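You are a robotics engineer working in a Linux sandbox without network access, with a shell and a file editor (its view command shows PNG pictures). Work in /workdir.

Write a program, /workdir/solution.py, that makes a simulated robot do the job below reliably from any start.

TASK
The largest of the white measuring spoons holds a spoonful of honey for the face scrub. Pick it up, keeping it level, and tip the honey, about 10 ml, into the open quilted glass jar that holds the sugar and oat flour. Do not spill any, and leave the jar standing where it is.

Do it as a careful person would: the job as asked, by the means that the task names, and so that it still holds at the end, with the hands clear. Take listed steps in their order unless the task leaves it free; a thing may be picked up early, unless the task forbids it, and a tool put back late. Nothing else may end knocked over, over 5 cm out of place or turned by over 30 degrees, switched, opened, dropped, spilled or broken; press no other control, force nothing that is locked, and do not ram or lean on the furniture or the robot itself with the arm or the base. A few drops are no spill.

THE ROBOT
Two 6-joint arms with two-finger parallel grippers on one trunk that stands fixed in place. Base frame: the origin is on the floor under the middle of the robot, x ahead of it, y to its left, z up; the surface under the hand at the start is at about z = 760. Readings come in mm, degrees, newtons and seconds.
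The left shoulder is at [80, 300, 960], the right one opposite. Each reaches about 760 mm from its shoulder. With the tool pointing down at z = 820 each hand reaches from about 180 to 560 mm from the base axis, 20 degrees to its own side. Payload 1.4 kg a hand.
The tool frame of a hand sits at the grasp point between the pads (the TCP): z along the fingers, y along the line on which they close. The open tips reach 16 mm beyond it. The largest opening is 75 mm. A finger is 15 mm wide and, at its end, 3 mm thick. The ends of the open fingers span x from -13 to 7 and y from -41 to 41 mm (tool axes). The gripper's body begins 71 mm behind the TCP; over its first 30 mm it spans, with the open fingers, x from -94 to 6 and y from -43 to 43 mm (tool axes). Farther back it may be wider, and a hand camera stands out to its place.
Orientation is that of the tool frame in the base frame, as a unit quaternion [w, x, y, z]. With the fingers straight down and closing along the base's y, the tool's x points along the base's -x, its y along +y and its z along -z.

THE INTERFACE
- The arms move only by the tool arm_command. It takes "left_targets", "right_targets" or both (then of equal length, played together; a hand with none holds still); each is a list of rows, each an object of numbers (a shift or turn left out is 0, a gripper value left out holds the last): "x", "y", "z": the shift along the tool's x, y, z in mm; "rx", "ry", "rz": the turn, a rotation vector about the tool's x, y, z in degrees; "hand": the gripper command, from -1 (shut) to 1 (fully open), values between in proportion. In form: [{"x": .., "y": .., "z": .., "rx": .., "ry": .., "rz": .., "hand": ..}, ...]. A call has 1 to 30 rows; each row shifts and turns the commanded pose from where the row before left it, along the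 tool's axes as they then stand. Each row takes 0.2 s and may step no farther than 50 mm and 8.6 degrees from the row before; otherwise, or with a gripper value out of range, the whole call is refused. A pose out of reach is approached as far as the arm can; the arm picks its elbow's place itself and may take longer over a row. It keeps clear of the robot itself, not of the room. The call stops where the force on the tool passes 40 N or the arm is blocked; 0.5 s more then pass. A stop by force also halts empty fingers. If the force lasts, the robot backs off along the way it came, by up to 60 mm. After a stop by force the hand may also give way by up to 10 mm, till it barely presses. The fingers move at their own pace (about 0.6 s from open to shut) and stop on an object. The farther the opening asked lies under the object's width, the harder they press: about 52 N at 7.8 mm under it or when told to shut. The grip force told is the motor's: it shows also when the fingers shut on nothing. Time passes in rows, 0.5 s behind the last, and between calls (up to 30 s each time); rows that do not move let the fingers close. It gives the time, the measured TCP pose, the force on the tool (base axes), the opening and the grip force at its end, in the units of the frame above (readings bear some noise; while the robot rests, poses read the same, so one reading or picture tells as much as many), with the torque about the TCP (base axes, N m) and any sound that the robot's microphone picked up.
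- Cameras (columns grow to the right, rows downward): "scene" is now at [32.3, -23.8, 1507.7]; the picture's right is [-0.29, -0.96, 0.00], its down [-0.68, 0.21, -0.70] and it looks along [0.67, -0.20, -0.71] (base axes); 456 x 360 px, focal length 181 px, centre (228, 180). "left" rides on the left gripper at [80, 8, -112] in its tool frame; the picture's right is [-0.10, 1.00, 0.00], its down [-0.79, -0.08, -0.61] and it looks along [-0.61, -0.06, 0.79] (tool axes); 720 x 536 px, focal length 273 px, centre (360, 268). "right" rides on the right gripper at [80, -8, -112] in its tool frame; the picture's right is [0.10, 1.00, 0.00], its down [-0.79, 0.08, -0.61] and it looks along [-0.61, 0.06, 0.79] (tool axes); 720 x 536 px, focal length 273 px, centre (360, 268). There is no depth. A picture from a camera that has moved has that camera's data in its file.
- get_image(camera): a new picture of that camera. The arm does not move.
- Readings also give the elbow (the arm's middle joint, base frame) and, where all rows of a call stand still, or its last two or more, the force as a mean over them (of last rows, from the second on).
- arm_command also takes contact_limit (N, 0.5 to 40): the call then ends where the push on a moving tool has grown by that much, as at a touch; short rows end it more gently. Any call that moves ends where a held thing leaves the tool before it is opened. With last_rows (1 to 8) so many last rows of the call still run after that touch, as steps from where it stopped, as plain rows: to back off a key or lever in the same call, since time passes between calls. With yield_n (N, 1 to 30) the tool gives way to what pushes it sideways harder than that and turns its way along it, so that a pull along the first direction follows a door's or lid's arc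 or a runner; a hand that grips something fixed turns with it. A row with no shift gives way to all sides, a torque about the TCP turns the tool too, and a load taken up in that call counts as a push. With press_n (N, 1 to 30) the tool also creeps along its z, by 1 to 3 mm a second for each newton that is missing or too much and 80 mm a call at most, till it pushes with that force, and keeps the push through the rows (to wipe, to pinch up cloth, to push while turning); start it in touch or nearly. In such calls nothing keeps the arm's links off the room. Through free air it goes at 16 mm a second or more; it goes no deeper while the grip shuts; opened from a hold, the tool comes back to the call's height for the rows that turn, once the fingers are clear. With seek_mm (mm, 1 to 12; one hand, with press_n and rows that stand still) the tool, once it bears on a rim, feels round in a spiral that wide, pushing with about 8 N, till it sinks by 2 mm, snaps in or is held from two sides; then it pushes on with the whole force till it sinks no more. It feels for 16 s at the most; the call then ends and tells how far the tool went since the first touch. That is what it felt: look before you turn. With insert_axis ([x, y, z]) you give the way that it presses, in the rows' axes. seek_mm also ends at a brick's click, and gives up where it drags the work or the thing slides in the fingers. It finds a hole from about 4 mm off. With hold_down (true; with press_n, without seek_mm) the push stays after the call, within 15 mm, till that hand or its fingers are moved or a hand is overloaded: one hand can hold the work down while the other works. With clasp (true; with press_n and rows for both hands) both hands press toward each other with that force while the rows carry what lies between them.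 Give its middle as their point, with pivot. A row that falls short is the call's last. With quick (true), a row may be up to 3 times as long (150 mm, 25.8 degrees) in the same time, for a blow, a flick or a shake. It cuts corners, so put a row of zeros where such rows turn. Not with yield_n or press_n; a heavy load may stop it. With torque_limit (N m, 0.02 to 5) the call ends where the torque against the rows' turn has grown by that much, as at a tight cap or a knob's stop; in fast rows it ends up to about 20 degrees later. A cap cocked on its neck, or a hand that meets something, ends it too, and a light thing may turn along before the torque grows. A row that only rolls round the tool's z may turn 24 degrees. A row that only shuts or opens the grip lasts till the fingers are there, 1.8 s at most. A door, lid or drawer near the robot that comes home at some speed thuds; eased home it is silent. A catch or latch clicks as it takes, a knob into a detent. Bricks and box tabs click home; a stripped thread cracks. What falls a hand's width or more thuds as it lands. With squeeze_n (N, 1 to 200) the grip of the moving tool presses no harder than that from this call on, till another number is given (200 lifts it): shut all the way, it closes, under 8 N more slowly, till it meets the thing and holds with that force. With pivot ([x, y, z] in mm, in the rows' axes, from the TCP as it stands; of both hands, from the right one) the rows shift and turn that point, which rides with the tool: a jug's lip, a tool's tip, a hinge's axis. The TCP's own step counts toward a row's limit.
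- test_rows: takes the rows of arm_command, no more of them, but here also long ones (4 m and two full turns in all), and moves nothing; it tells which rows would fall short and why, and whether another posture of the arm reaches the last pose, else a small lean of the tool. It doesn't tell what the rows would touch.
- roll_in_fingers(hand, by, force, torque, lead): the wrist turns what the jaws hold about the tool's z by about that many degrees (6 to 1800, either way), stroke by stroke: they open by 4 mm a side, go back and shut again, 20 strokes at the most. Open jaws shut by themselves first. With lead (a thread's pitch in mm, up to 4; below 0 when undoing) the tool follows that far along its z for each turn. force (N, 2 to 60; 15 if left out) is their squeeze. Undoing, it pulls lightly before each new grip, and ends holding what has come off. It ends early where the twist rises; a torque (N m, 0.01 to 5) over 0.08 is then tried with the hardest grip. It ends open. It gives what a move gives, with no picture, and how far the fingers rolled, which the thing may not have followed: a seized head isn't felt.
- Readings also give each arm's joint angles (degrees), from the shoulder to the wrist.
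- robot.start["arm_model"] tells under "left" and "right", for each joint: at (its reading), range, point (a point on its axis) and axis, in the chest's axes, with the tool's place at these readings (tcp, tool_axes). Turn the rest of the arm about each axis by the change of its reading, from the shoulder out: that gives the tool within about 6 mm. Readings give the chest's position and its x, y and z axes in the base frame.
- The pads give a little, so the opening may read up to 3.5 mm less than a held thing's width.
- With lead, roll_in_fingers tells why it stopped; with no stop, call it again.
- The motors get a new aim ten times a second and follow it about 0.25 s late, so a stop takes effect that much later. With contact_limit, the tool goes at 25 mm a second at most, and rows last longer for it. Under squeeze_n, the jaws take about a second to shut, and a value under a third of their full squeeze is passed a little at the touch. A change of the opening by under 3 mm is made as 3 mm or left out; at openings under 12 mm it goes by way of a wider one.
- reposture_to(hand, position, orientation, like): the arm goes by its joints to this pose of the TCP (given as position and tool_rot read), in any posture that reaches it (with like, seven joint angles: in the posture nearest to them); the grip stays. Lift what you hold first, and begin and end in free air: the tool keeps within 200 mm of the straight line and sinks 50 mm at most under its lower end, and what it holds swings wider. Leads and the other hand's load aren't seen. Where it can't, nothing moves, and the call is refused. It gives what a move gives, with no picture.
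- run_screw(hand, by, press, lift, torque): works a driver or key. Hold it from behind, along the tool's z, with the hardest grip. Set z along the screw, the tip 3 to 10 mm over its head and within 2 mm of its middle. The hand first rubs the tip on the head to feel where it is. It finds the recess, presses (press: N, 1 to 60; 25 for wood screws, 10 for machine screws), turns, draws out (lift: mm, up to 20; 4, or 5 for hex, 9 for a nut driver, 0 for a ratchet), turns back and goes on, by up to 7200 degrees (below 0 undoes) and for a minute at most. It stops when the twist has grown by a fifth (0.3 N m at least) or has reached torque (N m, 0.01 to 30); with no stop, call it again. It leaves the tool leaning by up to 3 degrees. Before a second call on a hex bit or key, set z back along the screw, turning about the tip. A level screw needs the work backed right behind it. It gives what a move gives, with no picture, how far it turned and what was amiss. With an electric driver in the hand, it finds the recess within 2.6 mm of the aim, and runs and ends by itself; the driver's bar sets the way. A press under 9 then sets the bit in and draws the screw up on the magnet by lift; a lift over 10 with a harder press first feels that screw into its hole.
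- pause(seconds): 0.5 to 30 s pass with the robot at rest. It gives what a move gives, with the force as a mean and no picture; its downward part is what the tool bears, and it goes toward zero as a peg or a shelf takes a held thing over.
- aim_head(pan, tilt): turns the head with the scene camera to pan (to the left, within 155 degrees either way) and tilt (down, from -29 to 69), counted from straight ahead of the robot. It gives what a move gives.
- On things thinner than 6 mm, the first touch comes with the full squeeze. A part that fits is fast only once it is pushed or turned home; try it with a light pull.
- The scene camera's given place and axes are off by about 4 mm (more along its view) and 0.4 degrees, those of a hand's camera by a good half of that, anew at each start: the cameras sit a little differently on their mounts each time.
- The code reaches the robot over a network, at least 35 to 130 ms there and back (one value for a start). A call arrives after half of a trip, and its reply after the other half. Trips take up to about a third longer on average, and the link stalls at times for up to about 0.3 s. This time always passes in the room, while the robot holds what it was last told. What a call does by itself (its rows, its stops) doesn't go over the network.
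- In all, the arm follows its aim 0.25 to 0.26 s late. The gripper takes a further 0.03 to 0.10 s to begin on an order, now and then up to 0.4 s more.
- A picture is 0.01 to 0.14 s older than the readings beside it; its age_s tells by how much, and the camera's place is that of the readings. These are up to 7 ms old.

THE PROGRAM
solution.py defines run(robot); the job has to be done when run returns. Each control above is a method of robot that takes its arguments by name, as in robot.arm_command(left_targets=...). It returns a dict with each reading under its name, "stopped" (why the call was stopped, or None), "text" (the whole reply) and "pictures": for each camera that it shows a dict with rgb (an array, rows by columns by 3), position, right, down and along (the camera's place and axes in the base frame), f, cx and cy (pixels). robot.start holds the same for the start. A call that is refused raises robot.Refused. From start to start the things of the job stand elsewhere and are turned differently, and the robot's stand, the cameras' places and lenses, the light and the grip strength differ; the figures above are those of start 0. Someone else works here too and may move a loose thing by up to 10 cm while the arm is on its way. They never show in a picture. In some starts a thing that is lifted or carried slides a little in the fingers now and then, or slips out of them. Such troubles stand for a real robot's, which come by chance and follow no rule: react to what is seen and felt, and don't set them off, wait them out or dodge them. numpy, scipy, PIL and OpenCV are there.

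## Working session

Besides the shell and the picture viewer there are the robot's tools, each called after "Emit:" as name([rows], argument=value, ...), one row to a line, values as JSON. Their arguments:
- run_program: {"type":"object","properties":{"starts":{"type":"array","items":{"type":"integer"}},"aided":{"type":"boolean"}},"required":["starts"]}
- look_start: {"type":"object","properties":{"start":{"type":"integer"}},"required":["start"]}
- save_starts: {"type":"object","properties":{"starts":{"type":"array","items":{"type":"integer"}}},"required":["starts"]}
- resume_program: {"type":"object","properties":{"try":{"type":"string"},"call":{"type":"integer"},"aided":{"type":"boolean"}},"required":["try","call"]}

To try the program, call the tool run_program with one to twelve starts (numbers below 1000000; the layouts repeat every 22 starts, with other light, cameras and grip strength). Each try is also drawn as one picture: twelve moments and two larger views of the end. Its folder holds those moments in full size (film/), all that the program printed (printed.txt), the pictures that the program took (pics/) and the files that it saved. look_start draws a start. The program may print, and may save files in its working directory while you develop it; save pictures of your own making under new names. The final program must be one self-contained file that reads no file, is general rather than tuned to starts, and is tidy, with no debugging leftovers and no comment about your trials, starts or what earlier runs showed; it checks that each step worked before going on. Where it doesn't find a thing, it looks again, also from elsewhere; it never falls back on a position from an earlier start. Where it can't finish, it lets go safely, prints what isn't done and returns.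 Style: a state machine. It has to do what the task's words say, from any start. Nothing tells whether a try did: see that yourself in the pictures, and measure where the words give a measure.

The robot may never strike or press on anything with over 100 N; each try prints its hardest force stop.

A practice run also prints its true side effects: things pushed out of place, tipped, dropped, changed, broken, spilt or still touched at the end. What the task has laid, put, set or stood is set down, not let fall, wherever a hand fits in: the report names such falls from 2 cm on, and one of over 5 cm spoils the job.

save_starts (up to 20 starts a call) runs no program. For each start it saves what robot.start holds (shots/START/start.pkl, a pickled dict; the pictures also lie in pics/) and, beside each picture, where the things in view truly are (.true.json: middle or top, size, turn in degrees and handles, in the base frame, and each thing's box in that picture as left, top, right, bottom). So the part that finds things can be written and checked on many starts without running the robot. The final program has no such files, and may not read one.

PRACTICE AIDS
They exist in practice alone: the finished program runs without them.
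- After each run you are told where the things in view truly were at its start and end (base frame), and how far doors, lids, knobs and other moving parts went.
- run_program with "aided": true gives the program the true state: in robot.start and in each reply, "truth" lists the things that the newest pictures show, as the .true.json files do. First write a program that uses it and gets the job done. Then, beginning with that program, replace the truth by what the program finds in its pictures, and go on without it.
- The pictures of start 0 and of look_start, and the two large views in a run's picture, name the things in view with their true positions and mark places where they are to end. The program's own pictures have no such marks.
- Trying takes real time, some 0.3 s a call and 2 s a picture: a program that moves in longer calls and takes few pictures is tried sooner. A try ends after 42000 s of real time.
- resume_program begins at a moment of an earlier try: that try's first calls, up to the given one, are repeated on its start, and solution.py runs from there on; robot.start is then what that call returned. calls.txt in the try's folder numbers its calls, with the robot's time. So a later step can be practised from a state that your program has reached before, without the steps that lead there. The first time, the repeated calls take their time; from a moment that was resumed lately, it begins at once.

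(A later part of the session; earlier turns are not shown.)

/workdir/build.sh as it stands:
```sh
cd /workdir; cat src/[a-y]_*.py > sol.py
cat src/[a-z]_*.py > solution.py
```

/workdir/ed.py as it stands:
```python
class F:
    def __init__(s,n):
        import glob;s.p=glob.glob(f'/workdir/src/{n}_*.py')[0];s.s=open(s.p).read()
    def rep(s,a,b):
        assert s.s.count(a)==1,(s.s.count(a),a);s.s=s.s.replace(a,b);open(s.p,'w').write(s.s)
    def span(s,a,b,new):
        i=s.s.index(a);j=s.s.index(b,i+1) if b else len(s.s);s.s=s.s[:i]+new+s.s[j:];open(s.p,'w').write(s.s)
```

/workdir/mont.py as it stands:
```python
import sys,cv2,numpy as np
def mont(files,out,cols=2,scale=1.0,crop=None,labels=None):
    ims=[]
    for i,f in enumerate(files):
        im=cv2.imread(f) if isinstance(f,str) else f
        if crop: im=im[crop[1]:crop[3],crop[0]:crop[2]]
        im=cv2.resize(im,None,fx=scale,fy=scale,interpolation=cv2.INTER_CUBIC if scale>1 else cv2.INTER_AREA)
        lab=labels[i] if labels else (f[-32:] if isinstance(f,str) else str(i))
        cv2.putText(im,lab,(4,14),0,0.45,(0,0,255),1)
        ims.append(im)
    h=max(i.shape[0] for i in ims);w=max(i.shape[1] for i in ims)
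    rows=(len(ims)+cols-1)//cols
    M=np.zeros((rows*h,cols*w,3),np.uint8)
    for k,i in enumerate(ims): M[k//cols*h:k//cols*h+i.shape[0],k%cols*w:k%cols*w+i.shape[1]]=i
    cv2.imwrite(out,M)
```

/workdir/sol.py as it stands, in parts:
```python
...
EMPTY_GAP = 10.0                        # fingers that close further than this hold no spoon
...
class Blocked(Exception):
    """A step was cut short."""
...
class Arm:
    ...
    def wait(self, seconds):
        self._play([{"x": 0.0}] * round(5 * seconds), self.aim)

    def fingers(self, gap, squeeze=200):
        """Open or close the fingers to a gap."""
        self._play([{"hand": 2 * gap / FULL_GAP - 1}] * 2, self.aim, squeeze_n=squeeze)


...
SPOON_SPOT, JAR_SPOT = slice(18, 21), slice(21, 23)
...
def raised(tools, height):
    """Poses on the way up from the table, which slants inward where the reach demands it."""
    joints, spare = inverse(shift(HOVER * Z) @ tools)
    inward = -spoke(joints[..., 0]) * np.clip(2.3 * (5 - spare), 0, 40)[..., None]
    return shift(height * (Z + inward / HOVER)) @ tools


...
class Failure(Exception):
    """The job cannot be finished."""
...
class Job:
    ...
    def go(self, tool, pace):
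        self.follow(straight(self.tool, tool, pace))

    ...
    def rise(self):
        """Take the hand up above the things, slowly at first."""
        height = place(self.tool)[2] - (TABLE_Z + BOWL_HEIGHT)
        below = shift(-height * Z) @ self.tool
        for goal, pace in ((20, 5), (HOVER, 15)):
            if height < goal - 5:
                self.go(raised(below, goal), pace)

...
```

```bash
cd /workdir && python3 - <<'E'
from ed import F
f=F('f')
f.rep('''        self.visits = Counter()''','''        self.drained = False        # whether it has been tipped all the way
        self.visits = Counter()''')
f.rep('''        self.arm.wait(6)
        return self.put_down''','''        self.arm.wait(6)
        if self.arm.gap < EMPTY_GAP:
            raise Blocked("the spoon has slipped out")
        self.drained = True
        return self.put_down''')
f.rep('''            if self.jar_sightings:
                return None
        raise Failure("the honey is poured, but the jar is not seen standing")''','''            if self.jar_sightings and self.drained:
                return None
        raise Failure("the jar is not seen after the pour" if self.drained
                      else "the pour was cut short")''')
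f.rep('''print("Not done: tipping the honey into the jar;", failure)''','''print(f"Not done: getting the honey into the standing jar ({failure}).")''')
E
sh build.sh; python3 - <<'E'
import ast,re,collections
s=open('/workdir/sol.py').read();t=ast.parse(s)
names=set()
for n in ast.walk(t):
    if isinstance(n,(ast.FunctionDef,ast.ClassDef)): names.add(n.name)
    if isinstance(n,ast.Name) and isinstance(n.ctx,ast.Store): names.add(n.id)
    if isinstance(n,ast.Attribute) and isinstance(n.ctx,ast.Store): names.add(n.attr)
    if isinstance(n,ast.alias): names.add(n.asname or n.name)
    if isinstance(n,ast.arg): names.add(n.arg)
used={n.id for n in ast.walk(t) if isinstance(n,ast.Name) and isinstance(n.ctx,ast.Load)}|{n.attr for n in ast.walk(t) if isinstance(n,ast.Attribute) and isinstance(n.ctx,ast.Load)}
print('unused',names-used); print('long',[i for i,l in enumerate(s.split('\n')) if len(l)>100])
E
cat > fault.py <<'E'

# ---- FAULTS ----
def once(name, action, after=False):
    f = getattr(Job, name); done = []
    def g(self, *a, **k):
        if not done and not after: done.append(1); action(self)
        r = f(self, *a, **k)
        if not done: done.append(1); action(self)
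        return r
    g.__name__ = name; setattr(Job, name, g)
def off(part, d):
    def a(j): j.belief.state[part] += d; print('FAULT shift', d)
    return a
def drop(j):
    print('FAULT drop'); j.go(raised(j.plan[1] @ j.grip, 8), 6); j.arm.fingers(66); j.rise(); j.arm.fingers(0); raise Blocked('injected')
def fail(j): print('FAULT fail'); raise Failure('injected')
def cut(j): print('FAULT cut'); raise Blocked('injected')
_run2 = run
def run(robot):
    x = round([t for t in robot.start['truth'] if t['name'] == 'large measuring spoon'][0]['centre'][0])
    if x == 451: once('pick', off(SPOON_SPOT, [-50, -40, 10])); once('aim', off(JAR_SPOT, [30, -45]))
    if x == 689: once('lay_down', drop); once('sight_jar', off(JAR_SPOT, [-70, -60]))
    if x == 537: once('tip', fail)
    if x == 531: once('tilt', cut, after=True)
    _run2(robot)
E
cat fault.py >> solution.py; python3 -m py_compile solution.py
```

```text
unused {'_', 'run', '__init__'}
long []
```

Emit:
run_program(starts=[55000,55013,55002,55007], aided=true)

```text
start 55000: the program ran to its end; ended at 189 s after 70 calls; force stops 0; side effects: none; picture: runs/024_start55000/film.png
truly, at the start (base frame, mm): large measuring spoon middle [451.0, -85.0, 769.0], turned -10.0 degrees; quilted glass jar middle [561.0, 1.0, 811.0], turned -90.0 degrees; vanilla cap middle [510.0, 295.0, 858.0], turned -78.0 degrees; vanilla extract bottle middle [510.0, 295.0, 811.0], turned -78.0 degrees; mixing spatula middle [520.0, -225.0, 762.0], turned -12.0 degrees; small measuring spoon middle [541.0, -349.0, 765.0], turned -2.0 degrees; metal screw band middle [535.0, 199.0, 768.0], turned -60.0 degrees; medium measuring spoon middle [559.0, -300.0, 766.0], turned 7.0 degrees; flat metal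 lid middle [535.0, 198.0, 761.0], turned -76.0 degrees; lavender oil bottle middle [585.0, 365.0, 800.0], turned -80.0 degrees; honey bottle middle [566.0, 91.0, 788.0], turned -66.0 degrees; kitchen scale middle [525.0, -525.0, 769.0], turned -90.0 degrees; gift jar lid middle [505.0, 550.0, 811.0], turned -90.0 degrees; small gift jar middle [505.0, 550.0, 788.0], turned -90.0 degrees; kitchen scale tare button middle [439.0, -580.0, 779.0], slid to -0.0 (shut 0.0, open 2.0); honey cap middle [643.0, 125.0, 788.0], turned -66.0 degrees
truly, at the end (base frame, mm): large measuring spoon middle [449.0, -84.0, 769.0], turned -10.0 degrees; quilted glass jar middle [561.0, 1.0, 811.0], turned -90.0 degrees; vanilla cap middle [510.0, 295.0, 858.0], turned -78.0 degrees; vanilla extract bottle middle [510.0, 295.0, 811.0], turned -78.0 degrees; metal screw band middle [535.0, 199.0, 768.0], turned -60.0 degrees; flat metal lid middle [535.0, 198.0, 761.0], turned -76.0 degrees; lavender oil bottle middle [585.0, 365.0, 800.0], turned -80.0 degrees; mixing spatula middle [520.0, -225.0, 762.0], turned -12.0 degrees; honey bottle middle [566.0, 91.0, 788.0], turned -66.0 degrees; gift jar lid middle [505.0, 550.0, 811.0], turned -90.0 degrees; small gift jar middle [505.0, 550.0, 788.0], turned -90.0 degrees; medium measuring spoon middle [559.0, -300.0, 766.0], turned 7.0 degrees; honey cap middle [643.0, 125.0, 788.0], turned -66.0 degrees; honey flip lid middle [655.0, 130.0, 789.0], turned to 0.0 degrees (shut 0.0, open 165.0); small measuring spoon middle [541.0, -349.0, 765.0], turned -2.0 degrees; brown sugar tub lid middle [735.0, 385.0, 832.0], turned -76.0 degrees
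truly, parts that move: kitchen scale tare button slides from 0 (shut) to 2 (open) mm: -0 at the start, -0 to -0 on the way, -0 at the end; honey flip lid turns from 0 (shut) to 165 (open) degrees: 0 at the start, 0 to 0 on the way, 0 at the end
FAULT shift [-50, -40, 10]
FAULT shift [30, -45]
Done: the honey is in the jar.
search survey choose pick relocate choose pick lift sight_jar aim sight_jar aim tip put_down inspect

start 55013: the program ran to its end; ended at 212 s after 84 calls; force stops 0; side effects: none; picture: runs/024_start55013/film.png
truly, at the start (base frame, mm): large measuring spoon middle [689.0, -164.0, 769.0], turned -174.0 degrees; quilted glass jar middle [561.0, 1.0, 811.0], turned -90.0 degrees; vanilla cap middle [510.0, 295.0, 858.0], turned -78.0 degrees; vanilla extract bottle middle [510.0, 295.0, 811.0], turned -78.0 degrees; mixing spatula middle [520.0, -225.0, 762.0], turned -12.0 degrees; small measuring spoon middle [541.0, -349.0, 765.0], turned -2.0 degrees; medium measuring spoon middle [559.0, -300.0, 766.0], turned 7.0 degrees; lid middle [585.0, 365.0, 834.0], turned -80.0 degrees; metal screw band middle [535.0, 199.0, 768.0], turned -60.0 degrees; flat metal lid middle [535.0, 198.0, 761.0], turned -76.0 degrees; lavender oil bottle middle [585.0, 365.0, 800.0], turned -80.0 degrees; tea tree oil bottle middle [550.0, 435.0, 800.0], turned -105.0 degrees; gift jar lid middle [505.0, 550.0, 811.0], turned -90.0 degrees; kitchen scale middle [525.0, -525.0, 769.0], turned -90.0 degrees; honey bottle middle [566.0, 91.0, 788.0], turned -66.0 degrees; small gift jar middle [505.0, 550.0, 788.0], turned -90.0 degrees
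truly, at the end (base frame, mm): large measuring spoon middle [317.0, -241.0, 769.0], turned -69.0 degrees; quilted glass jar middle [561.0, 1.0, 811.0], turned -90.0 degrees; vanilla cap middle [510.0, 295.0, 858.0], turned -78.0 degrees; vanilla extract bottle middle [510.0, 295.0, 811.0], turned -78.0 degrees; lid middle [585.0, 365.0, 834.0], turned -80.0 degrees; metal screw band middle [535.0, 199.0, 768.0], turned -60.0 degrees; flat metal lid middle [535.0, 198.0, 761.0], turned -76.0 degrees; lavender oil bottle middle [585.0, 365.0, 800.0], turned -80.0 degrees; tea tree oil bottle middle [550.0, 435.0, 800.0], turned -105.0 degrees; gift jar lid middle [505.0, 550.0, 811.0], turned -90.0 degrees; honey bottle middle [566.0, 91.0, 788.0], turned -66.0 degrees; small gift jar middle [505.0, 550.0, 788.0], turned -90.0 degrees; mixing spatula middle [520.0, -225.0, 762.0], turned -12.0 degrees; honey cap middle [643.0, 125.0, 788.0], turned -66.0 degrees; honey flip lid middle [655.0, 130.0, 789.0], turned to 0.0 degrees (shut 0.0, open 165.0); medium measuring spoon middle [559.0, -300.0, 766.0], turned 7.0 degrees
truly, parts that move: honey flip lid turns from 0 (shut) to 165 (open) degrees: 0 at the start, 0 to 0 on the way, 0 at the end
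FAULT drop
SLIP? fetch 64.8 [10.2 -6.   3.6  0.3] [ 8.6 -1.  -5.1 -0.8]
SLIP? fetch 66.5 [ 8.6 -1.  -5.1 -0.8] [  9.8  -1.4 -17.5  -1.1]
SLIP? fetch 69.7 [  9.8  -1.4 -17.5  -1.1] [   9.1   -0.9 -129.5   -1.1]
Trouble in fetch: injected
FAULT shift [-70, -60]
Done: the honey is in the jar.
search survey choose fetch recover relocate choose pick lift sight_jar aim tip put_down inspect

start 55002: the program ran to its end; ended at 107 s after 44 calls; force stops 0; side effects: none; picture: runs/024_start55002/film.png
truly, at the start (base frame, mm): large measuring spoon middle [537.0, -147.0, 769.0], turned 3.0 degrees; quilted glass jar middle [561.0, -49.0, 811.0], turned -90.0 degrees; vanilla cap middle [510.0, 245.0, 858.0], turned -78.0 degrees; vanilla extract bottle middle [510.0, 245.0, 811.0], turned -78.0 degrees; mixing spatula middle [520.0, -275.0, 762.0], turned -12.0 degrees; tea tree oil bottle middle [550.0, 385.0, 800.0], turned -105.0 degrees; lavender oil bottle middle [585.0, 315.0, 800.0], turned -80.0 degrees; medium measuring spoon middle [559.0, -350.0, 766.0], turned 7.0 degrees; small measuring spoon middle [541.0, -399.0, 765.0], turned -2.0 degrees; metal screw band middle [535.0, 149.0, 768.0], turned -60.0 degrees; gift jar lid middle [505.0, 500.0, 811.0], turned -90.0 degrees; flat metal lid middle [535.0, 148.0, 761.0], turned -76.0 degrees; small gift jar middle [505.0, 500.0, 788.0], turned -90.0 degrees; honey bottle middle [566.0, 41.0, 788.0], turned -66.0 degrees; kitchen scale middle [525.0, -575.0, 769.0], turned -90.0 degrees; brown sugar tub lid middle [735.0, 335.0, 832.0], turned -76.0 degrees
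truly, at the end (base frame, mm): large measuring spoon middle [536.0, -148.0, 769.0], turned 2.0 degrees; quilted glass jar middle [561.0, -49.0, 811.0], turned -90.0 degrees; vanilla cap middle [510.0, 245.0, 858.0], turned -78.0 degrees; vanilla extract bottle middle [510.0, 245.0, 811.0], turned -78.0 degrees; mixing spatula middle [520.0, -275.0, 762.0], turned -12.0 degrees; tea tree oil bottle middle [550.0, 385.0, 800.0], turned -105.0 degrees; lavender oil bottle middle [585.0, 315.0, 800.0], turned -80.0 degrees; honey bottle middle [566.0, 41.0, 788.0], turned -66.0 degrees; metal screw band middle [535.0, 149.0, 768.0], turned -60.0 degrees; gift jar lid middle [505.0, 500.0, 811.0], turned -90.0 degrees; flat metal lid middle [535.0, 148.0, 761.0], turned -76.0 degrees; medium measuring spoon middle [559.0, -350.0, 766.0], turned 7.0 degrees; small gift jar middle [505.0, 500.0, 788.0], turned -90.0 degrees; honey cap middle [643.0, 75.0, 788.0], turned -66.0 degrees; honey flip lid middle [655.0, 80.0, 789.0], turned to 0.0 degrees (shut 0.0, open 165.0); small measuring spoon middle [541.0, -399.0, 765.0], turned -2.0 degrees
truly, parts that move: honey flip lid turns from 0 (shut) to 165 (open) degrees: 0 at the start, 0 to 0 on the way, 0 at the end
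FAULT fail
Not done: getting the honey into the standing jar (injected).
search survey choose pick lift sight_jar aim withdraw

start 55007: the program ran to its end; ended at 255 s after 96 calls; force stops 0; side effects: none; picture: runs/024_start55007/film.png
truly, at the start (base frame, mm): large measuring spoon middle [531.0, -122.0, 769.0], turned -39.0 degrees; quilted glass jar middle [561.0, 1.0, 811.0], turned -90.0 degrees; vanilla cap middle [510.0, 295.0, 858.0], turned -78.0 degrees; vanilla extract bottle middle [510.0, 295.0, 811.0], turned -78.0 degrees; mixing spatula middle [520.0, -225.0, 762.0], turned -12.0 degrees; small measuring spoon middle [541.0, -349.0, 765.0], turned -2.0 degrees; medium measuring spoon middle [559.0, -300.0, 766.0], turned 7.0 degrees; metal screw band middle [535.0, 199.0, 768.0], turned -60.0 degrees; flat metal lid middle [535.0, 198.0, 761.0], turned -76.0 degrees; lavender oil bottle middle [585.0, 365.0, 800.0], turned -80.0 degrees; honey bottle middle [566.0, 91.0, 788.0], turned -66.0 degrees; gift jar lid middle [505.0, 550.0, 811.0], turned -90.0 degrees; kitchen scale middle [525.0, -525.0, 769.0], turned -90.0 degrees; small gift jar middle [505.0, 550.0, 788.0], turned -90.0 degrees; kitchen scale tare button middle [439.0, -580.0, 779.0], slid to -0.0 (shut 0.0, open 2.0); honey cap middle [643.0, 125.0, 788.0], turned -66.0 degrees
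truly, at the end (base frame, mm): large measuring spoon middle [531.0, -122.0, 769.0], turned -40.0 degrees; quilted glass jar middle [561.0, 1.0, 811.0], turned -90.0 degrees; vanilla cap middle [510.0, 295.0, 858.0], turned -78.0 degrees; vanilla extract bottle middle [510.0, 295.0, 811.0], turned -78.0 degrees; lid middle [585.0, 365.0, 834.0], turned -80.0 degrees; metal screw band middle [535.0, 199.0, 768.0], turned -60.0 degrees; flat metal lid middle [535.0, 198.0, 761.0], turned -76.0 degrees; lavender oil bottle middle [585.0, 365.0, 800.0], turned -80.0 degrees; tea tree oil bottle middle [550.0, 435.0, 800.0], turned -105.0 degrees; mixing spatula middle [520.0, -225.0, 762.0], turned -12.0 degrees; medium measuring spoon middle [559.0, -300.0, 766.0], turned 7.0 degrees; honey bottle middle [566.0, 91.0, 788.0], turned -66.0 degrees; gift jar lid middle [505.0, 550.0, 811.0], turned -90.0 degrees; small gift jar middle [505.0, 550.0, 788.0], turned -90.0 degrees; small measuring spoon middle [541.0, -349.0, 765.0], turned -2.0 degrees; honey cap middle [643.0, 125.0, 788.0], turned -66.0 degrees
truly, parts that move: kitchen scale tare button slides from 0 (shut) to 2 (open) mm: -0 at the start, -0 to -0 on the way, -0 at the end; honey flip lid turns from 0 (shut) to 165 (open) degrees: 0 at the start, 0 to 0 on the way, 0 at the end
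FAULT cut
Trouble in tip: injected
Done: the honey is in the jar.
search survey choose pick lift sight_jar aim tip recover put_down inspect relocate choose pick lift sight_jar aim tip put_down inspect
```

```bash
cd /workdir && sh build.sh && cp sol.py solution.py && md5sum solution.py && grep -n -i -E "truth|open\(|pickle|DEV|FAULT|trial" solution.py; python3 - <<'E'
import random,glob
used={int(p.split('start')[-1]) for p in glob.glob('/workdir/runs/*_start*')}
L=list(range(22));random.shuffle(L)
S=[22*random.randrange(3000,45000)+l for l in L];assert not used&set(S)
print(S[:11],[s%22 for s in S[:11]]);print(S[11:],[s%22 for s in S[11:]])
open('/workdir/final_starts.txt','w').write(str(S))
E
```

```text
030f78bed347ad9bda8488bd3d924a79  solution.py
[195249, 128883, 979025, 807635, 674191, 202499, 799368, 621028, 310768, 122028, 296855] [21, 7, 3, 15, 1, 11, 20, 12, 18, 16, 9]
[458152, 902968, 843802, 87524, 751605, 109432, 110831, 215385, 878092, 756590, 521743] [2, 0, 14, 8, 19, 4, 17, 5, 6, 10, 13]
```

Emit:
run_program(starts=[195249,128883,979025,807635,674191,202499,799368,621028,310768,122028,296855])

```text
start 195249: the program ran to its end; ended at 152 s after 60 calls; force stops 0; side effects: none; picture: runs/025_start195249/film.png
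truly, at the start (base frame, mm): large measuring spoon middle [469.0, -110.0, 769.0], turned -41.0 degrees; quilted glass jar middle [511.0, 1.0, 811.0], turned -90.0 degrees; vanilla cap middle [460.0, 295.0, 858.0], turned -78.0 degrees; vanilla extract bottle middle [460.0, 295.0, 811.0], turned -78.0 degrees; small measuring spoon middle [491.0, -349.0, 765.0], turned -2.0 degrees; lid middle [535.0, 365.0, 834.0], turned -80.0 degrees; mixing spatula middle [470.0, -225.0, 762.0], turned -12.0 degrees; medium measuring spoon middle [509.0, -300.0, 766.0], turned 7.0 degrees; lid middle [500.0, 435.0, 834.0], turned -105.0 degrees; metal screw band middle [485.0, 199.0, 768.0], turned -60.0 degrees; lavender oil bottle middle [535.0, 365.0, 800.0], turned -80.0 degrees; flat metal lid middle [485.0, 198.0, 761.0], turned -76.0 degrees; tea tree oil bottle middle [500.0, 435.0, 800.0], turned -105.0 degrees; honey bottle middle [516.0, 91.0, 788.0], turned -66.0 degrees; kitchen scale middle [475.0, -525.0, 769.0], turned -90.0 degrees; gift jar lid middle [455.0, 550.0, 811.0], turned -90.0 degrees
truly, at the end (base frame, mm): large measuring spoon middle [469.0, -108.0, 769.0], turned -41.0 degrees; quilted glass jar middle [511.0, 1.0, 811.0], turned -90.0 degrees; vanilla cap middle [460.0, 295.0, 858.0], turned -78.0 degrees; vanilla extract bottle middle [460.0, 295.0, 811.0], turned -78.0 degrees; lid middle [535.0, 365.0, 834.0], turned -80.0 degrees; lid middle [500.0, 435.0, 834.0], turned -105.0 degrees; metal screw band middle [485.0, 199.0, 768.0], turned -60.0 degrees; lavender oil bottle middle [535.0, 365.0, 800.0], turned -80.0 degrees; flat metal lid middle [485.0, 198.0, 761.0], turned -76.0 degrees; tea tree oil bottle middle [500.0, 435.0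, 800.0], turned -105.0 degrees; mixing spatula middle [470.0, -225.0, 762.0], turned -12.0 degrees; honey bottle middle [516.0, 91.0, 788.0], turned -66.0 degrees; gift jar lid middle [455.0, 550.0, 811.0], turned -90.0 degrees; small gift jar middle [455.0, 550.0, 788.0], turned -90.0 degrees; honey cap middle [593.0, 125.0, 788.0], turned -66.0 degrees; medium measuring spoon middle [509.0, -300.0, 766.0], turned 7.0 degrees
truly, parts that move: honey flip lid turns from 0 (shut) to 165 (open) degrees: 0 at the start, 0 to 0 on the way, 0 at the end
Done: the honey is in the jar.

start 128883: the program ran to its end; ended at 154 s after 58 calls; force stops 0; side effects: none; picture: runs/025_start128883/film.png
truly, at the start (base frame, mm): large measuring spoon middle [531.0, -122.0, 769.0], turned -39.0 degrees; quilted glass jar middle [561.0, 1.0, 811.0], turned -90.0 degrees; vanilla cap middle [510.0, 295.0, 858.0], turned -78.0 degrees; vanilla extract bottle middle [510.0, 295.0, 811.0], turned -78.0 degrees; mixing spatula middle [520.0, -225.0, 762.0], turned -12.0 degrees; small measuring spoon middle [541.0, -349.0, 765.0], turned -2.0 degrees; medium measuring spoon middle [559.0, -300.0, 766.0], turned 7.0 degrees; metal screw band middle [535.0, 199.0, 768.0], turned -60.0 degrees; flat metal lid middle [535.0, 198.0, 761.0], turned -76.0 degrees; lavender oil bottle middle [585.0, 365.0, 800.0], turned -80.0 degrees; kitchen scale middle [525.0, -525.0, 769.0], turned -90.0 degrees; gift jar lid middle [505.0, 550.0, 811.0], turned -90.0 degrees; honey bottle middle [566.0, 91.0, 788.0], turned -66.0 degrees; small gift jar middle [505.0, 550.0, 788.0], turned -90.0 degrees; kitchen scale tare button middle [439.0, -580.0, 779.0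], slid to -0.0 (shut 0.0, open 2.0); honey cap middle [643.0, 125.0, 788.0], turned -66.0 degrees
truly, at the end (base frame, mm): large measuring spoon middle [529.0, -124.0, 769.0], turned -39.0 degrees; quilted glass jar middle [561.0, 1.0, 811.0], turned -90.0 degrees; vanilla cap middle [510.0, 295.0, 858.0], turned -78.0 degrees; vanilla extract bottle middle [510.0, 295.0, 811.0], turned -78.0 degrees; lid middle [585.0, 365.0, 834.0], turned -80.0 degrees; metal screw band middle [535.0, 199.0, 768.0], turned -60.0 degrees; flat metal lid middle [535.0, 198.0, 761.0], turned -76.0 degrees; lavender oil bottle middle [585.0, 365.0, 800.0], turned -80.0 degrees; tea tree oil bottle middle [550.0, 435.0, 800.0], turned -105.0 degrees; mixing spatula middle [520.0, -225.0, 762.0], turned -12.0 degrees; gift jar lid middle [505.0, 550.0, 811.0], turned -90.0 degrees; medium measuring spoon middle [559.0, -300.0, 766.0], turned 7.0 degrees; honey bottle middle [566.0, 91.0, 788.0], turned -66.0 degrees; small gift jar middle [505.0, 550.0, 788.0], turned -90.0 degrees; small measuring spoon middle [541.0, -349.0, 765.0], turned -2.0 degrees; honey cap middle [643.0, 125.0, 788.0], turned -66.0 degrees
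truly, parts that move: kitchen scale tare button slides from 0 (shut) to 2 (open) mm: -0 at the start, -0 to -0 on the way, -0 at the end; honey flip lid turns from 0 (shut) to 165 (open) degrees: 0 at the start, 0 to 0 on the way, 0 at the end
Done: the honey is in the jar.

start 979025: the program ran to its end; ended at 231 s after 87 calls; force stops 0; side effects: none; picture: runs/025_start979025/film.png
truly, at the start (base frame, mm): large measuring spoon middle [635.0, -71.0, 769.0], turned -155.0 degrees; quilted glass jar middle [511.0, 1.0, 811.0], turned -90.0 degrees; vanilla cap middle [460.0, 295.0, 858.0], turned -78.0 degrees; vanilla extract bottle middle [460.0, 295.0, 811.0], turned -78.0 degrees; lid middle [535.0, 365.0, 834.0], turned -80.0 degrees; mixing spatula middle [470.0, -225.0, 762.0], turned -12.0 degrees; small measuring spoon middle [491.0, -349.0, 765.0], turned -2.0 degrees; medium measuring spoon middle [509.0, -300.0, 766.0], turned 7.0 degrees; lid middle [500.0, 435.0, 834.0], turned -105.0 degrees; lavender oil bottle middle [535.0, 365.0, 800.0], turned -80.0 degrees; metal screw band middle [485.0, 199.0, 768.0], turned -60.0 degrees; flat metal lid middle [485.0, 198.0, 761.0], turned -76.0 degrees; tea tree oil bottle middle [500.0, 435.0, 800.0], turned -105.0 degrees; honey bottle middle [516.0, 91.0, 788.0], turned -66.0 degrees; gift jar lid middle [455.0, 550.0, 811.0], turned -90.0 degrees; kitchen scale middle [475.0, -525.0, 769.0], turned -90.0 degrees
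truly, at the end (base frame, mm): large measuring spoon middle [408.0, -124.0, 769.0], turned 116.0 degrees; quilted glass jar middle [511.0, 1.0, 811.0], turned -90.0 degrees; vanilla cap middle [460.0, 295.0, 858.0], turned -78.0 degrees; vanilla extract bottle middle [460.0, 295.0, 811.0], turned -78.0 degrees; lid middle [535.0, 365.0, 834.0], turned -80.0 degrees; lid middle [500.0, 435.0, 834.0], turned -105.0 degrees; lavender oil bottle middle [535.0, 365.0, 800.0], turned -80.0 degrees; metal screw band middle [485.0, 199.0, 768.0], turned -60.0 degrees; flat metal lid middle [485.0, 198.0, 761.0], turned -76.0 degrees; tea tree oil bottle middle [500.0, 435.0, 800.0], turned -105.0 degrees; mixing spatula middle [470.0, -225.0, 762.0], turned -12.0 degrees; honey bottle middle [516.0, 91.0, 788.0], turned -66.0 degrees; gift jar lid middle [455.0, 550.0, 811.0], turned -90.0 degrees; small gift jar middle [455.0, 550.0, 788.0], turned -90.0 degrees; honey cap middle [593.0, 125.0, 788.0], turned -66.0 degrees; honey flip lid middle [605.0, 130.0, 789.0], turned to 0.0 degrees (shut 0.0, open 165.0)
truly, parts that move: honey flip lid turns from 0 (shut) to 165 (open) degrees: 0 at the start, 0 to 0 on the way, 0 at the end
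Done: the honey is in the jar.

start 807635: the program ran to its end; ended at 145 s after 58 calls; force stops 0; side effects: none; picture: runs/025_start807635/film.png
truly, at the start (base frame, mm): large measuring spoon middle [695.0, -164.0, 769.0], turned 29.0 degrees; quilted glass jar middle [501.0, -41.0, 811.0], turned 43.0 degrees; vanilla cap middle [510.0, 295.0, 858.0], turned -78.0 degrees; vanilla extract bottle middle [510.0, 295.0, 811.0], turned -78.0 degrees; mixing spatula middle [520.0, -225.0, 762.0], turned -12.0 degrees; small measuring spoon middle [541.0, -349.0, 765.0], turned -2.0 degrees; lid middle [585.0, 365.0, 834.0], turned -80.0 degrees; medium measuring spoon middle [559.0, -300.0, 766.0], turned 7.0 degrees; metal screw band middle [535.0, 199.0, 768.0], turned -60.0 degrees; flat metal lid middle [535.0, 198.0, 761.0], turned -76.0 degrees; lavender oil bottle middle [585.0, 365.0, 800.0], turned -80.0 degrees; gift jar lid middle [505.0, 550.0, 811.0], turned -90.0 degrees; kitchen scale middle [525.0, -525.0, 769.0], turned -90.0 degrees; honey bottle middle [566.0, 91.0, 788.0], turned -66.0 degrees; small gift jar middle [505.0, 550.0, 788.0], turned -90.0 degrees; kitchen scale tare button middle [439.0, -580.0, 779.0], slid to -0.0 (shut 0.0, open 2.0)
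truly, at the end (base frame, mm): large measuring spoon middle [699.0, -166.0, 769.0], turned 29.0 degrees; quilted glass jar middle [501.0, -41.0, 811.0], turned 43.0 degrees; vanilla cap middle [510.0, 295.0, 858.0], turned -78.0 degrees; vanilla extract bottle middle [510.0, 295.0, 811.0], turned -78.0 degrees; lid middle [585.0, 365.0, 834.0], turned -80.0 degrees; metal screw band middle [535.0, 199.0, 768.0], turned -60.0 degrees; flat metal lid middle [535.0, 198.0, 761.0], turned -76.0 degrees; lavender oil bottle middle [585.0, 365.0, 800.0], turned -80.0 degrees; mixing spatula middle [520.0, -225.0, 762.0], turned -12.0 degrees; honey bottle middle [566.0, 91.0, 788.0], turned -66.0 degrees; gift jar lid middle [505.0, 550.0, 811.0], turned -90.0 degrees; medium measuring spoon middle [559.0, -300.0, 766.0], turned 7.0 degrees; small gift jar middle [505.0, 550.0, 788.0], turned -90.0 degrees; honey cap middle [643.0, 125.0, 788.0], turned -66.0 degrees; small measuring spoon middle [541.0, -349.0, 765.0], turned -2.0 degrees; honey flip lid middle [655.0, 130.0, 789.0], turned to 0.0 degrees (shut 0.0, open 165.0)
truly, parts that move: kitchen scale tare button slides from 0 (shut) to 2 (open) mm: -0 at the start, -0 to -0 on the way, -0 at the end; honey flip lid turns from 0 (shut) to 165 (open) degrees: 0 at the start, 0 to 0 on the way, 0 at the end
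Done: the honey is in the jar.

start 674191: the program ran to its end; ended at 299 s after 124 calls; force stops 0; side effects: none; picture: runs/025_start674191/film.png
truly, at the start (base frame, mm): large measuring spoon middle [675.0, -145.0, 769.0], turned -133.0 degrees; quilted glass jar middle [561.0, -49.0, 811.0], turned -90.0 degrees; vanilla cap middle [510.0, 245.0, 858.0], turned -78.0 degrees; vanilla extract bottle middle [510.0, 245.0, 811.0], turned -78.0 degrees; mixing spatula middle [520.0, -275.0, 762.0], turned -12.0 degrees; lid middle [585.0, 315.0, 834.0], turned -80.0 degrees; tea tree oil bottle middle [550.0, 385.0, 800.0], turned -105.0 degrees; lavender oil bottle middle [585.0, 315.0, 800.0], turned -80.0 degrees; medium measuring spoon middle [559.0, -350.0, 766.0], turned 7.0 degrees; small measuring spoon middle [541.0, -399.0, 765.0], turned -2.0 degrees; metal screw band middle [535.0, 149.0, 768.0], turned -60.0 degrees; flat metal lid middle [535.0, 148.0, 761.0], turned -76.0 degrees; gift jar lid middle [505.0, 500.0, 811.0], turned -90.0 degrees; small gift jar middle [505.0, 500.0, 788.0], turned -90.0 degrees; honey bottle middle [566.0, 41.0, 788.0], turned -66.0 degrees; kitchen scale middle [525.0, -575.0, 769.0], turned -90.0 degrees
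truly, at the end (base frame, mm): large measuring spoon middle [309.0, -245.0, 769.0], turned -73.0 degrees; quilted glass jar middle [561.0, -49.0, 811.0], turned -90.0 degrees; vanilla cap middle [510.0, 245.0, 858.0], turned -78.0 degrees; vanilla extract bottle middle [510.0, 245.0, 811.0], turned -78.0 degrees; lid middle [585.0, 315.0, 834.0], turned -80.0 degrees; tea tree oil bottle middle [550.0, 385.0, 800.0], turned -105.0 degrees; lavender oil bottle middle [585.0, 315.0, 800.0], turned -80.0 degrees; metal screw band middle [535.0, 149.0, 768.0], turned -60.0 degrees; flat metal lid middle [535.0, 148.0, 761.0], turned -76.0 degrees; gift jar lid middle [505.0, 500.0, 811.0], turned -90.0 degrees; small gift jar middle [505.0, 500.0, 788.0], turned -90.0 degrees; mixing spatula middle [520.0, -275.0, 762.0], turned -12.0 degrees; medium measuring spoon middle [559.0, -350.0, 766.0], turned 7.0 degrees; small measuring spoon middle [541.0, -399.0, 765.0], turned -2.0 degrees; honey bottle middle [566.0, 41.0, 788.0], turned -66.0 degrees; brown sugar tub lid middle [735.0, 335.0, 832.0], turned -76.0 degrees
truly, parts that move: honey flip lid turns from 0 (shut) to 165 (open) degrees: 0 at the start, 0 to 0 on the way, 0 at the end
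Trouble in lift: stopped in row 9 (right hand): the held thing left the tool; the commanded pose is now the measured one
Done: the honey is in the jar.

start 202499: the program ran to its end; ended at 190 s after 74 calls; force stops 0; side effects: none; picture: runs/025_start202499/film.png
truly, at the start (base frame, mm): large measuring spoon middle [657.0, -156.0, 769.0], turned -87.0 degrees; quilted glass jar middle [561.0, -49.0, 811.0], turned -90.0 degrees; vanilla cap middle [510.0, 245.0, 858.0], turned -78.0 degrees; vanilla extract bottle middle [510.0, 245.0, 811.0], turned -78.0 degrees; mixing spatula middle [520.0, -275.0, 762.0], turned -12.0 degrees; tea tree oil bottle middle [550.0, 385.0, 800.0], turned -105.0 degrees; lavender oil bottle middle [585.0, 315.0, 800.0], turned -80.0 degrees; medium measuring spoon middle [559.0, -350.0, 766.0], turned 7.0 degrees; metal screw band middle [535.0, 149.0, 768.0], turned -60.0 degrees; gift jar lid middle [505.0, 500.0, 811.0], turned -90.0 degrees; flat metal lid middle [535.0, 148.0, 761.0], turned -76.0 degrees; small gift jar middle [505.0, 500.0, 788.0], turned -90.0 degrees; honey bottle middle [566.0, 41.0, 788.0], turned -66.0 degrees; kitchen scale middle [525.0, -575.0, 769.0], turned -90.0 degrees; brown sugar tub lid middle [735.0, 335.0, 832.0], turned -76.0 degrees; eucalyptus oil bottle middle [465.0, 625.0, 800.0], turned -70.0 degrees
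truly, at the end (base frame, mm): large measuring spoon middle [608.0, -183.0, 769.0], turned -39.0 degrees; quilted glass jar middle [561.0, -49.0, 811.0], turned -90.0 degrees; vanilla cap middle [510.0, 245.0, 858.0], turned -78.0 degrees; vanilla extract bottle middle [510.0, 245.0, 811.0], turned -78.0 degrees; lid middle [585.0, 315.0, 834.0], turned -80.0 degrees; tea tree oil bottle middle [550.0, 385.0, 800.0], turned -105.0 degrees; lavender oil bottle middle [585.0, 315.0, 800.0], turned -80.0 degrees; metal screw band middle [535.0, 149.0, 768.0], turned -60.0 degrees; gift jar lid middle [505.0, 500.0, 811.0], turned -90.0 degrees; flat metal lid middle [535.0, 148.0, 761.0], turned -76.0 degrees; small gift jar middle [505.0, 500.0, 788.0], turned -90.0 degrees; mixing spatula middle [520.0, -275.0, 762.0], turned -12.0 degrees; honey bottle middle [566.0, 41.0, 788.0], turned -66.0 degrees; medium measuring spoon middle [559.0, -350.0, 766.0], turned 7.0 degrees; honey cap middle [643.0, 75.0, 788.0], turned -66.0 degrees; honey flip lid middle [655.0, 80.0, 789.0], turned to 0.0 degrees (shut 0.0, open 165.0)
truly, parts that move: honey flip lid turns from 0 (shut) to 165 (open) degrees: 0 at the start, 0 to 0 on the way, 0 at the end
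Done: the honey is in the jar.

start 799368: the program ran to its end; ended at 213 s after 85 calls; force stops 0; side effects: none; picture: runs/025_start799368/film.png
truly, at the start (base frame, mm): large measuring spoon middle [657.0, -65.0, 769.0], turned -122.0 degrees; quilted glass jar middle [438.0, -21.0, 811.0], turned -54.0 degrees; vanilla cap middle [460.0, 345.0, 858.0], turned -78.0 degrees; vanilla extract bottle middle [460.0, 345.0, 811.0], turned -78.0 degrees; small measuring spoon middle [491.0, -299.0, 765.0], turned -2.0 degrees; metal screw band middle [485.0, 249.0, 768.0], turned -60.0 degrees; flat metal lid middle [485.0, 248.0, 761.0], turned -76.0 degrees; medium measuring spoon middle [509.0, -250.0, 766.0], turned 7.0 degrees; mixing spatula middle [470.0, -175.0, 762.0], turned -12.0 degrees; lid middle [500.0, 485.0, 834.0], turned -105.0 degrees; honey bottle middle [516.0, 141.0, 788.0], turned -66.0 degrees; kitchen scale middle [475.0, -475.0, 769.0], turned -90.0 degrees; tea tree oil bottle middle [500.0, 485.0, 800.0], turned -105.0 degrees; kitchen scale tare button middle [389.0, -530.0, 779.0], slid to -0.0 (shut 0.0, open 2.0); honey cap middle [593.0, 175.0, 788.0], turned -66.0 degrees; honey flip lid middle [605.0, 180.0, 789.0], turned to 0.0 degrees (shut 0.0, open 165.0)
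truly, at the end (base frame, mm): large measuring spoon middle [305.0, -211.0, 769.0], turned -63.0 degrees; quilted glass jar middle [438.0, -21.0, 811.0], turned -54.0 degrees; vanilla cap middle [460.0, 345.0, 858.0], turned -78.0 degrees; vanilla extract bottle middle [460.0, 345.0, 811.0], turned -78.0 degrees; metal screw band middle [485.0, 249.0, 768.0], turned -60.0 degrees; flat metal lid middle [485.0, 248.0, 761.0], turned -76.0 degrees; lavender oil bottle middle [535.0, 415.0, 800.0], turned -80.0 degrees; lid middle [500.0, 485.0, 834.0], turned -105.0 degrees; honey bottle middle [516.0, 141.0, 788.0], turned -66.0 degrees; tea tree oil bottle middle [500.0, 485.0, 800.0], turned -105.0 degrees; mixing spatula middle [470.0, -175.0, 762.0], turned -12.0 degrees; honey cap middle [593.0, 175.0, 788.0], turned -66.0 degrees; honey flip lid middle [605.0, 180.0, 789.0], turned to 0.0 degrees (shut 0.0, open 165.0); medium measuring spoon middle [509.0, -250.0, 766.0], turned 7.0 degrees; small measuring spoon middle [491.0, -299.0, 765.0], turned -2.0 degrees; gift jar lid middle [455.0, 600.0, 811.0], turned -90.0 degrees
truly, parts that move: kitchen scale tare button slides from 0 (shut) to 2 (open) mm: -0 at the start, -0 to -0 on the way, -0 at the end; honey flip lid turns from 0 (shut) to 165 (open) degrees: 0 at the start, 0 to 0 on the way, 0 at the end
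Done: the honey is in the jar.

start 621028: the program ran to its end; ended at 256 s after 101 calls; force stops 0; side effects: none; picture: runs/025_start621028/film.png
truly, at the start (base frame, mm): large measuring spoon middle [643.0, -74.0, 769.0], turned 154.0 degrees; quilted glass jar middle [523.0, 8.0, 811.0], turned -9.0 degrees; vanilla cap middle [510.0, 345.0, 858.0], turned -78.0 degrees; vanilla extract bottle middle [510.0, 345.0, 811.0], turned -78.0 degrees; metal screw band middle [535.0, 249.0, 768.0], turned -60.0 degrees; small measuring spoon middle [541.0, -299.0, 765.0], turned -2.0 degrees; flat metal lid middle [535.0, 248.0, 761.0], turned -76.0 degrees; medium measuring spoon middle [559.0, -250.0, 766.0], turned 7.0 degrees; mixing spatula middle [520.0, -175.0, 762.0], turned -12.0 degrees; lid middle [550.0, 485.0, 834.0], turned -105.0 degrees; honey bottle middle [566.0, 141.0, 788.0], turned -66.0 degrees; kitchen scale middle [525.0, -475.0, 769.0], turned -90.0 degrees; tea tree oil bottle middle [550.0, 485.0, 800.0], turned -105.0 degrees; kitchen scale tare button middle [439.0, -530.0, 779.0], slid to -0.0 (shut 0.0, open 2.0); honey cap middle [643.0, 175.0, 788.0], turned -66.0 degrees; honey flip lid middle [655.0, 180.0, 789.0], turned to 0.0 degrees (shut 0.0, open 165.0)
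truly, at the end (base frame, mm): large measuring spoon middle [341.0, -80.0, 769.0], turned 36.0 degrees; quilted glass jar middle [523.0, 8.0, 811.0], turned -9.0 degrees; vanilla cap middle [510.0, 345.0, 858.0], turned -78.0 degrees; vanilla extract bottle middle [510.0, 345.0, 811.0], turned -78.0 degrees; metal screw band middle [535.0, 249.0, 768.0], turned -60.0 degrees; flat metal lid middle [535.0, 248.0, 761.0], turned -76.0 degrees; lavender oil bottle middle [585.0, 415.0, 800.0], turned -80.0 degrees; lid middle [550.0, 485.0, 834.0], turned -105.0 degrees; honey bottle middle [566.0, 141.0, 788.0], turned -66.0 degrees; tea tree oil bottle middle [550.0, 485.0, 800.0], turned -105.0 degrees; honey cap middle [643.0, 175.0, 788.0], turned -66.0 degrees; honey flip lid middle [655.0, 180.0, 789.0], turned to 0.0 degrees (shut 0.0, open 165.0); mixing spatula middle [520.0, -175.0, 762.0], turned -12.0 degrees; gift jar lid middle [505.0, 600.0, 811.0], turned -90.0 degrees; small gift jar middle [505.0, 600.0, 788.0], turned -90.0 degrees; brown sugar tub lid middle [735.0, 435.0, 832.0], turned -76.0 degrees
truly, parts that move: kitchen scale tare button slides from 0 (shut) to 2 (open) mm: -0 at the start, -0 to -0 on the way, -0 at the end; honey flip lid turns from 0 (shut) to 165 (open) degrees: 0 at the start, 0 to 0 on the way, 0 at the end
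Done: the honey is in the jar.

start 310768: the program ran to its end; ended at 140 s after 52 calls; force stops 0; side effects: none; picture: runs/025_start310768/film.png
truly, at the start (base frame, mm): large measuring spoon middle [637.0, -134.0, 769.0], turned 12.0 degrees; quilted glass jar middle [432.0, -49.0, 811.0], turned 131.0 degrees; vanilla cap middle [510.0, 295.0, 858.0], turned -78.0 degrees; vanilla extract bottle middle [510.0, 295.0, 811.0], turned -78.0 degrees; mixing spatula middle [520.0, -225.0, 762.0], turned -12.0 degrees; small measuring spoon middle [541.0, -349.0, 765.0], turned -2.0 degrees; medium measuring spoon middle [559.0, -300.0, 766.0], turned 7.0 degrees; lid middle [585.0, 365.0, 834.0], turned -80.0 degrees; metal screw band middle [535.0, 199.0, 768.0], turned -60.0 degrees; flat metal lid middle [535.0, 198.0, 761.0], turned -76.0 degrees; lavender oil bottle middle [585.0, 365.0, 800.0], turned -80.0 degrees; gift jar lid middle [505.0, 550.0, 811.0], turned -90.0 degrees; kitchen scale middle [525.0, -525.0, 769.0], turned -90.0 degrees; honey bottle middle [566.0, 91.0, 788.0], turned -66.0 degrees; small gift jar middle [505.0, 550.0, 788.0], turned -90.0 degrees; kitchen scale tare button middle [439.0, -580.0, 779.0], slid to -0.0 (shut 0.0, open 2.0)
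truly, at the end (base frame, mm): large measuring spoon middle [636.0, -137.0, 769.0], turned 12.0 degrees; quilted glass jar middle [432.0, -49.0, 811.0], turned 131.0 degrees; vanilla cap middle [510.0, 295.0, 858.0], turned -78.0 degrees; vanilla extract bottle middle [510.0, 295.0, 811.0], turned -78.0 degrees; lid middle [585.0, 365.0, 834.0], turned -80.0 degrees; metal screw band middle [535.0, 199.0, 768.0], turned -60.0 degrees; flat metal lid middle [535.0, 198.0, 761.0], turned -76.0 degrees; lavender oil bottle middle [585.0, 365.0, 800.0], turned -80.0 degrees; mixing spatula middle [520.0, -225.0, 762.0], turned -12.0 degrees; honey bottle middle [566.0, 91.0, 788.0], turned -66.0 degrees; gift jar lid middle [505.0, 550.0, 811.0], turned -90.0 degrees; small gift jar middle [505.0, 550.0, 788.0], turned -90.0 degrees; honey cap middle [643.0, 125.0, 788.0], turned -66.0 degrees; medium measuring spoon middle [559.0, -300.0, 766.0], turned 7.0 degrees; honey flip lid middle [655.0, 130.0, 789.0], turned to 0.0 degrees (shut 0.0, open 165.0); brown sugar tub lid middle [735.0, 385.0, 832.0], turned -76.0 degrees
truly, parts that move: kitchen scale tare button slides from 0 (shut) to 2 (open) mm: -0 at the start, -0 to -0 on the way, -0 at the end; honey flip lid turns from 0 (shut) to 165 (open) degrees: 0 at the start, 0 to 0 on the way, 0 at the end
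Done: the honey is in the jar.

start 122028: the program ran to its end; ended at 208 s after 85 calls; force stops 0; side effects: none; picture: runs/025_start122028/film.png
truly, at the start (base frame, mm): large measuring spoon middle [745.0, -114.0, 769.0], turned -163.0 degrees; quilted glass jar middle [569.0, -41.0, 811.0], turned 22.0 degrees; vanilla extract bottle middle [560.0, 345.0, 811.0], turned -78.0 degrees; metal screw band middle [585.0, 249.0, 768.0], turned -60.0 degrees; small measuring spoon middle [591.0, -299.0, 765.0], turned -2.0 degrees; flat metal lid middle [585.0, 248.0, 761.0], turned -76.0 degrees; mixing spatula middle [570.0, -175.0, 762.0], turned -12.0 degrees; medium measuring spoon middle [609.0, -250.0, 766.0], turned 7.0 degrees; kitchen scale tare button middle [489.0, -530.0, 779.0], slid to -0.0 (shut 0.0, open 2.0); kitchen scale middle [575.0, -475.0, 769.0], turned -90.0 degrees; honey bottle middle [616.0, 141.0, 788.0], turned -66.0 degrees; tea tree oil bottle middle [600.0, 485.0, 800.0], turned -105.0 degrees; honey cap middle [693.0, 175.0, 788.0], turned -66.0 degrees; honey flip lid middle [705.0, 180.0, 789.0], turned to 0.0 degrees (shut 0.0, open 165.0); gift jar lid middle [555.0, 600.0, 811.0], turned -90.0 degrees; small gift jar middle [555.0, 600.0, 788.0], turned -90.0 degrees
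truly, at the end (base frame, mm): large measuring spoon middle [378.0, -242.0, 769.0], turned -71.0 degrees; quilted glass jar middle [569.0, -41.0, 811.0], turned 22.0 degrees; vanilla extract bottle middle [560.0, 345.0, 811.0], turned -78.0 degrees; metal screw band middle [585.0, 249.0, 768.0], turned -60.0 degrees; flat metal lid middle [585.0, 248.0, 761.0], turned -76.0 degrees; mixing spatula middle [570.0, -175.0, 762.0], turned -12.0 degrees; medium measuring spoon middle [609.0, -250.0, 766.0], turned 7.0 degrees; small measuring spoon middle [591.0, -299.0, 765.0], turned -2.0 degrees; honey bottle middle [616.0, 141.0, 788.0], turned -66.0 degrees; tea tree oil bottle middle [600.0, 485.0, 800.0], turned -105.0 degrees; honey cap middle [693.0, 175.0, 788.0], turned -66.0 degrees; honey flip lid middle [705.0, 180.0, 789.0], turned to 0.0 degrees (shut 0.0, open 165.0); gift jar lid middle [555.0, 600.0, 811.0], turned -90.0 degrees; small gift jar middle [555.0, 600.0, 788.0], turned -90.0 degrees; kitchen scale middle [575.0, -475.0, 769.0], turned -90.0 degrees; kitchen scale tare button middle [489.0, -530.0, 779.0], slid to -0.0 (shut 0.0, open 2.0)
truly, parts that move: kitchen scale tare button slides from 0 (shut) to 2 (open) mm: -0 at the start, -0 to -0 on the way, -0 at the end; honey flip lid turns from 0 (shut) to 165 (open) degrees: 0 at the start, 0 to 0 on the way, 0 at the end
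Done: the honey is in the jar.

start 296855: the program ran to its end; ended at 147 s after 57 calls; force stops 0; side effects: none; picture: runs/025_start296855/film.png
truly, at the start (base frame, mm): large measuring spoon middle [498.0, -93.0, 769.0], turned -6.0 degrees; quilted glass jar middle [665.0, -70.0, 811.0], turned -1.0 degrees; vanilla cap middle [560.0, 295.0, 858.0], turned -78.0 degrees; vanilla extract bottle middle [560.0, 295.0, 811.0], turned -78.0 degrees; mixing spatula middle [570.0, -225.0, 762.0], turned -12.0 degrees; small measuring spoon middle [591.0, -349.0, 765.0], turned -2.0 degrees; metal screw band middle [585.0, 199.0, 768.0], turned -60.0 degrees; medium measuring spoon middle [609.0, -300.0, 766.0], turned 7.0 degrees; flat metal lid middle [585.0, 198.0, 761.0], turned -76.0 degrees; lid middle [635.0, 365.0, 834.0], turned -80.0 degrees; lavender oil bottle middle [635.0, 365.0, 800.0], turned -80.0 degrees; gift jar lid middle [555.0, 550.0, 811.0], turned -90.0 degrees; kitchen scale middle [575.0, -525.0, 769.0], turned -90.0 degrees; kitchen scale tare button middle [489.0, -580.0, 779.0], slid to -0.0 (shut 0.0, open 2.0); small gift jar middle [555.0, 550.0, 788.0], turned -90.0 degrees; honey bottle middle [616.0, 91.0, 788.0], turned -66.0 degrees
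truly, at the end (base frame, mm): large measuring spoon middle [496.0, -93.0, 769.0], turned -6.0 degrees; quilted glass jar middle [665.0, -70.0, 811.0], turned -1.0 degrees; vanilla cap middle [560.0, 295.0, 858.0], turned -78.0 degrees; vanilla extract bottle middle [560.0, 295.0, 811.0], turned -78.0 degrees; metal screw band middle [585.0, 199.0, 768.0], turned -60.0 degrees; flat metal lid middle [585.0, 198.0, 761.0], turned -76.0 degrees; lid middle [635.0, 365.0, 834.0], turned -80.0 degrees; honey bottle middle [616.0, 91.0, 788.0], turned -66.0 degrees; lavender oil bottle middle [635.0, 365.0, 800.0], turned -80.0 degrees; mixing spatula middle [570.0, -225.0, 762.0], turned -12.0 degrees; gift jar lid middle [555.0, 550.0, 811.0], turned -90.0 degrees; small gift jar middle [555.0, 550.0, 788.0], turned -90.0 degrees; honey cap middle [693.0, 125.0, 788.0], turned -66.0 degrees; honey flip lid middle [705.0, 130.0, 789.0], turned to 0.0 degrees (shut 0.0, open 165.0); brown sugar tub lid middle [785.0, 385.0, 832.0], turned -76.0 degrees; eucalyptus oil bottle middle [515.0, 675.0, 800.0], turned -70.0 degrees
truly, parts that move: kitchen scale tare button slides from 0 (shut) to 2 (open) mm: -0 at the start, -0 to -0 on the way, -0 at the end; honey flip lid turns from 0 (shut) to 165 (open) degrees: 0 at the start, 0 to 0 on the way, 0 at the end
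Done: the honey is in the jar.
```

```bash
cd /workdir && md5sum solution.py && cat > fin.py <<'E'
import sys,glob,cv2
from mont import mont
D=sorted(glob.glob(f'runs/{sys.argv[1]}_start*'))
ims=[cv2.imread(sorted(glob.glob(d+'/pics/*_right.png'))[-1])[:300,110:610] for d in D]
mont(ims,'v/a.png',4,0.95,labels=[d.split('start')[1] for d in D])
E
python3 fin.py 025
```

```text
030f78bed347ad9bda8488bd3d924a79  solution.py
```

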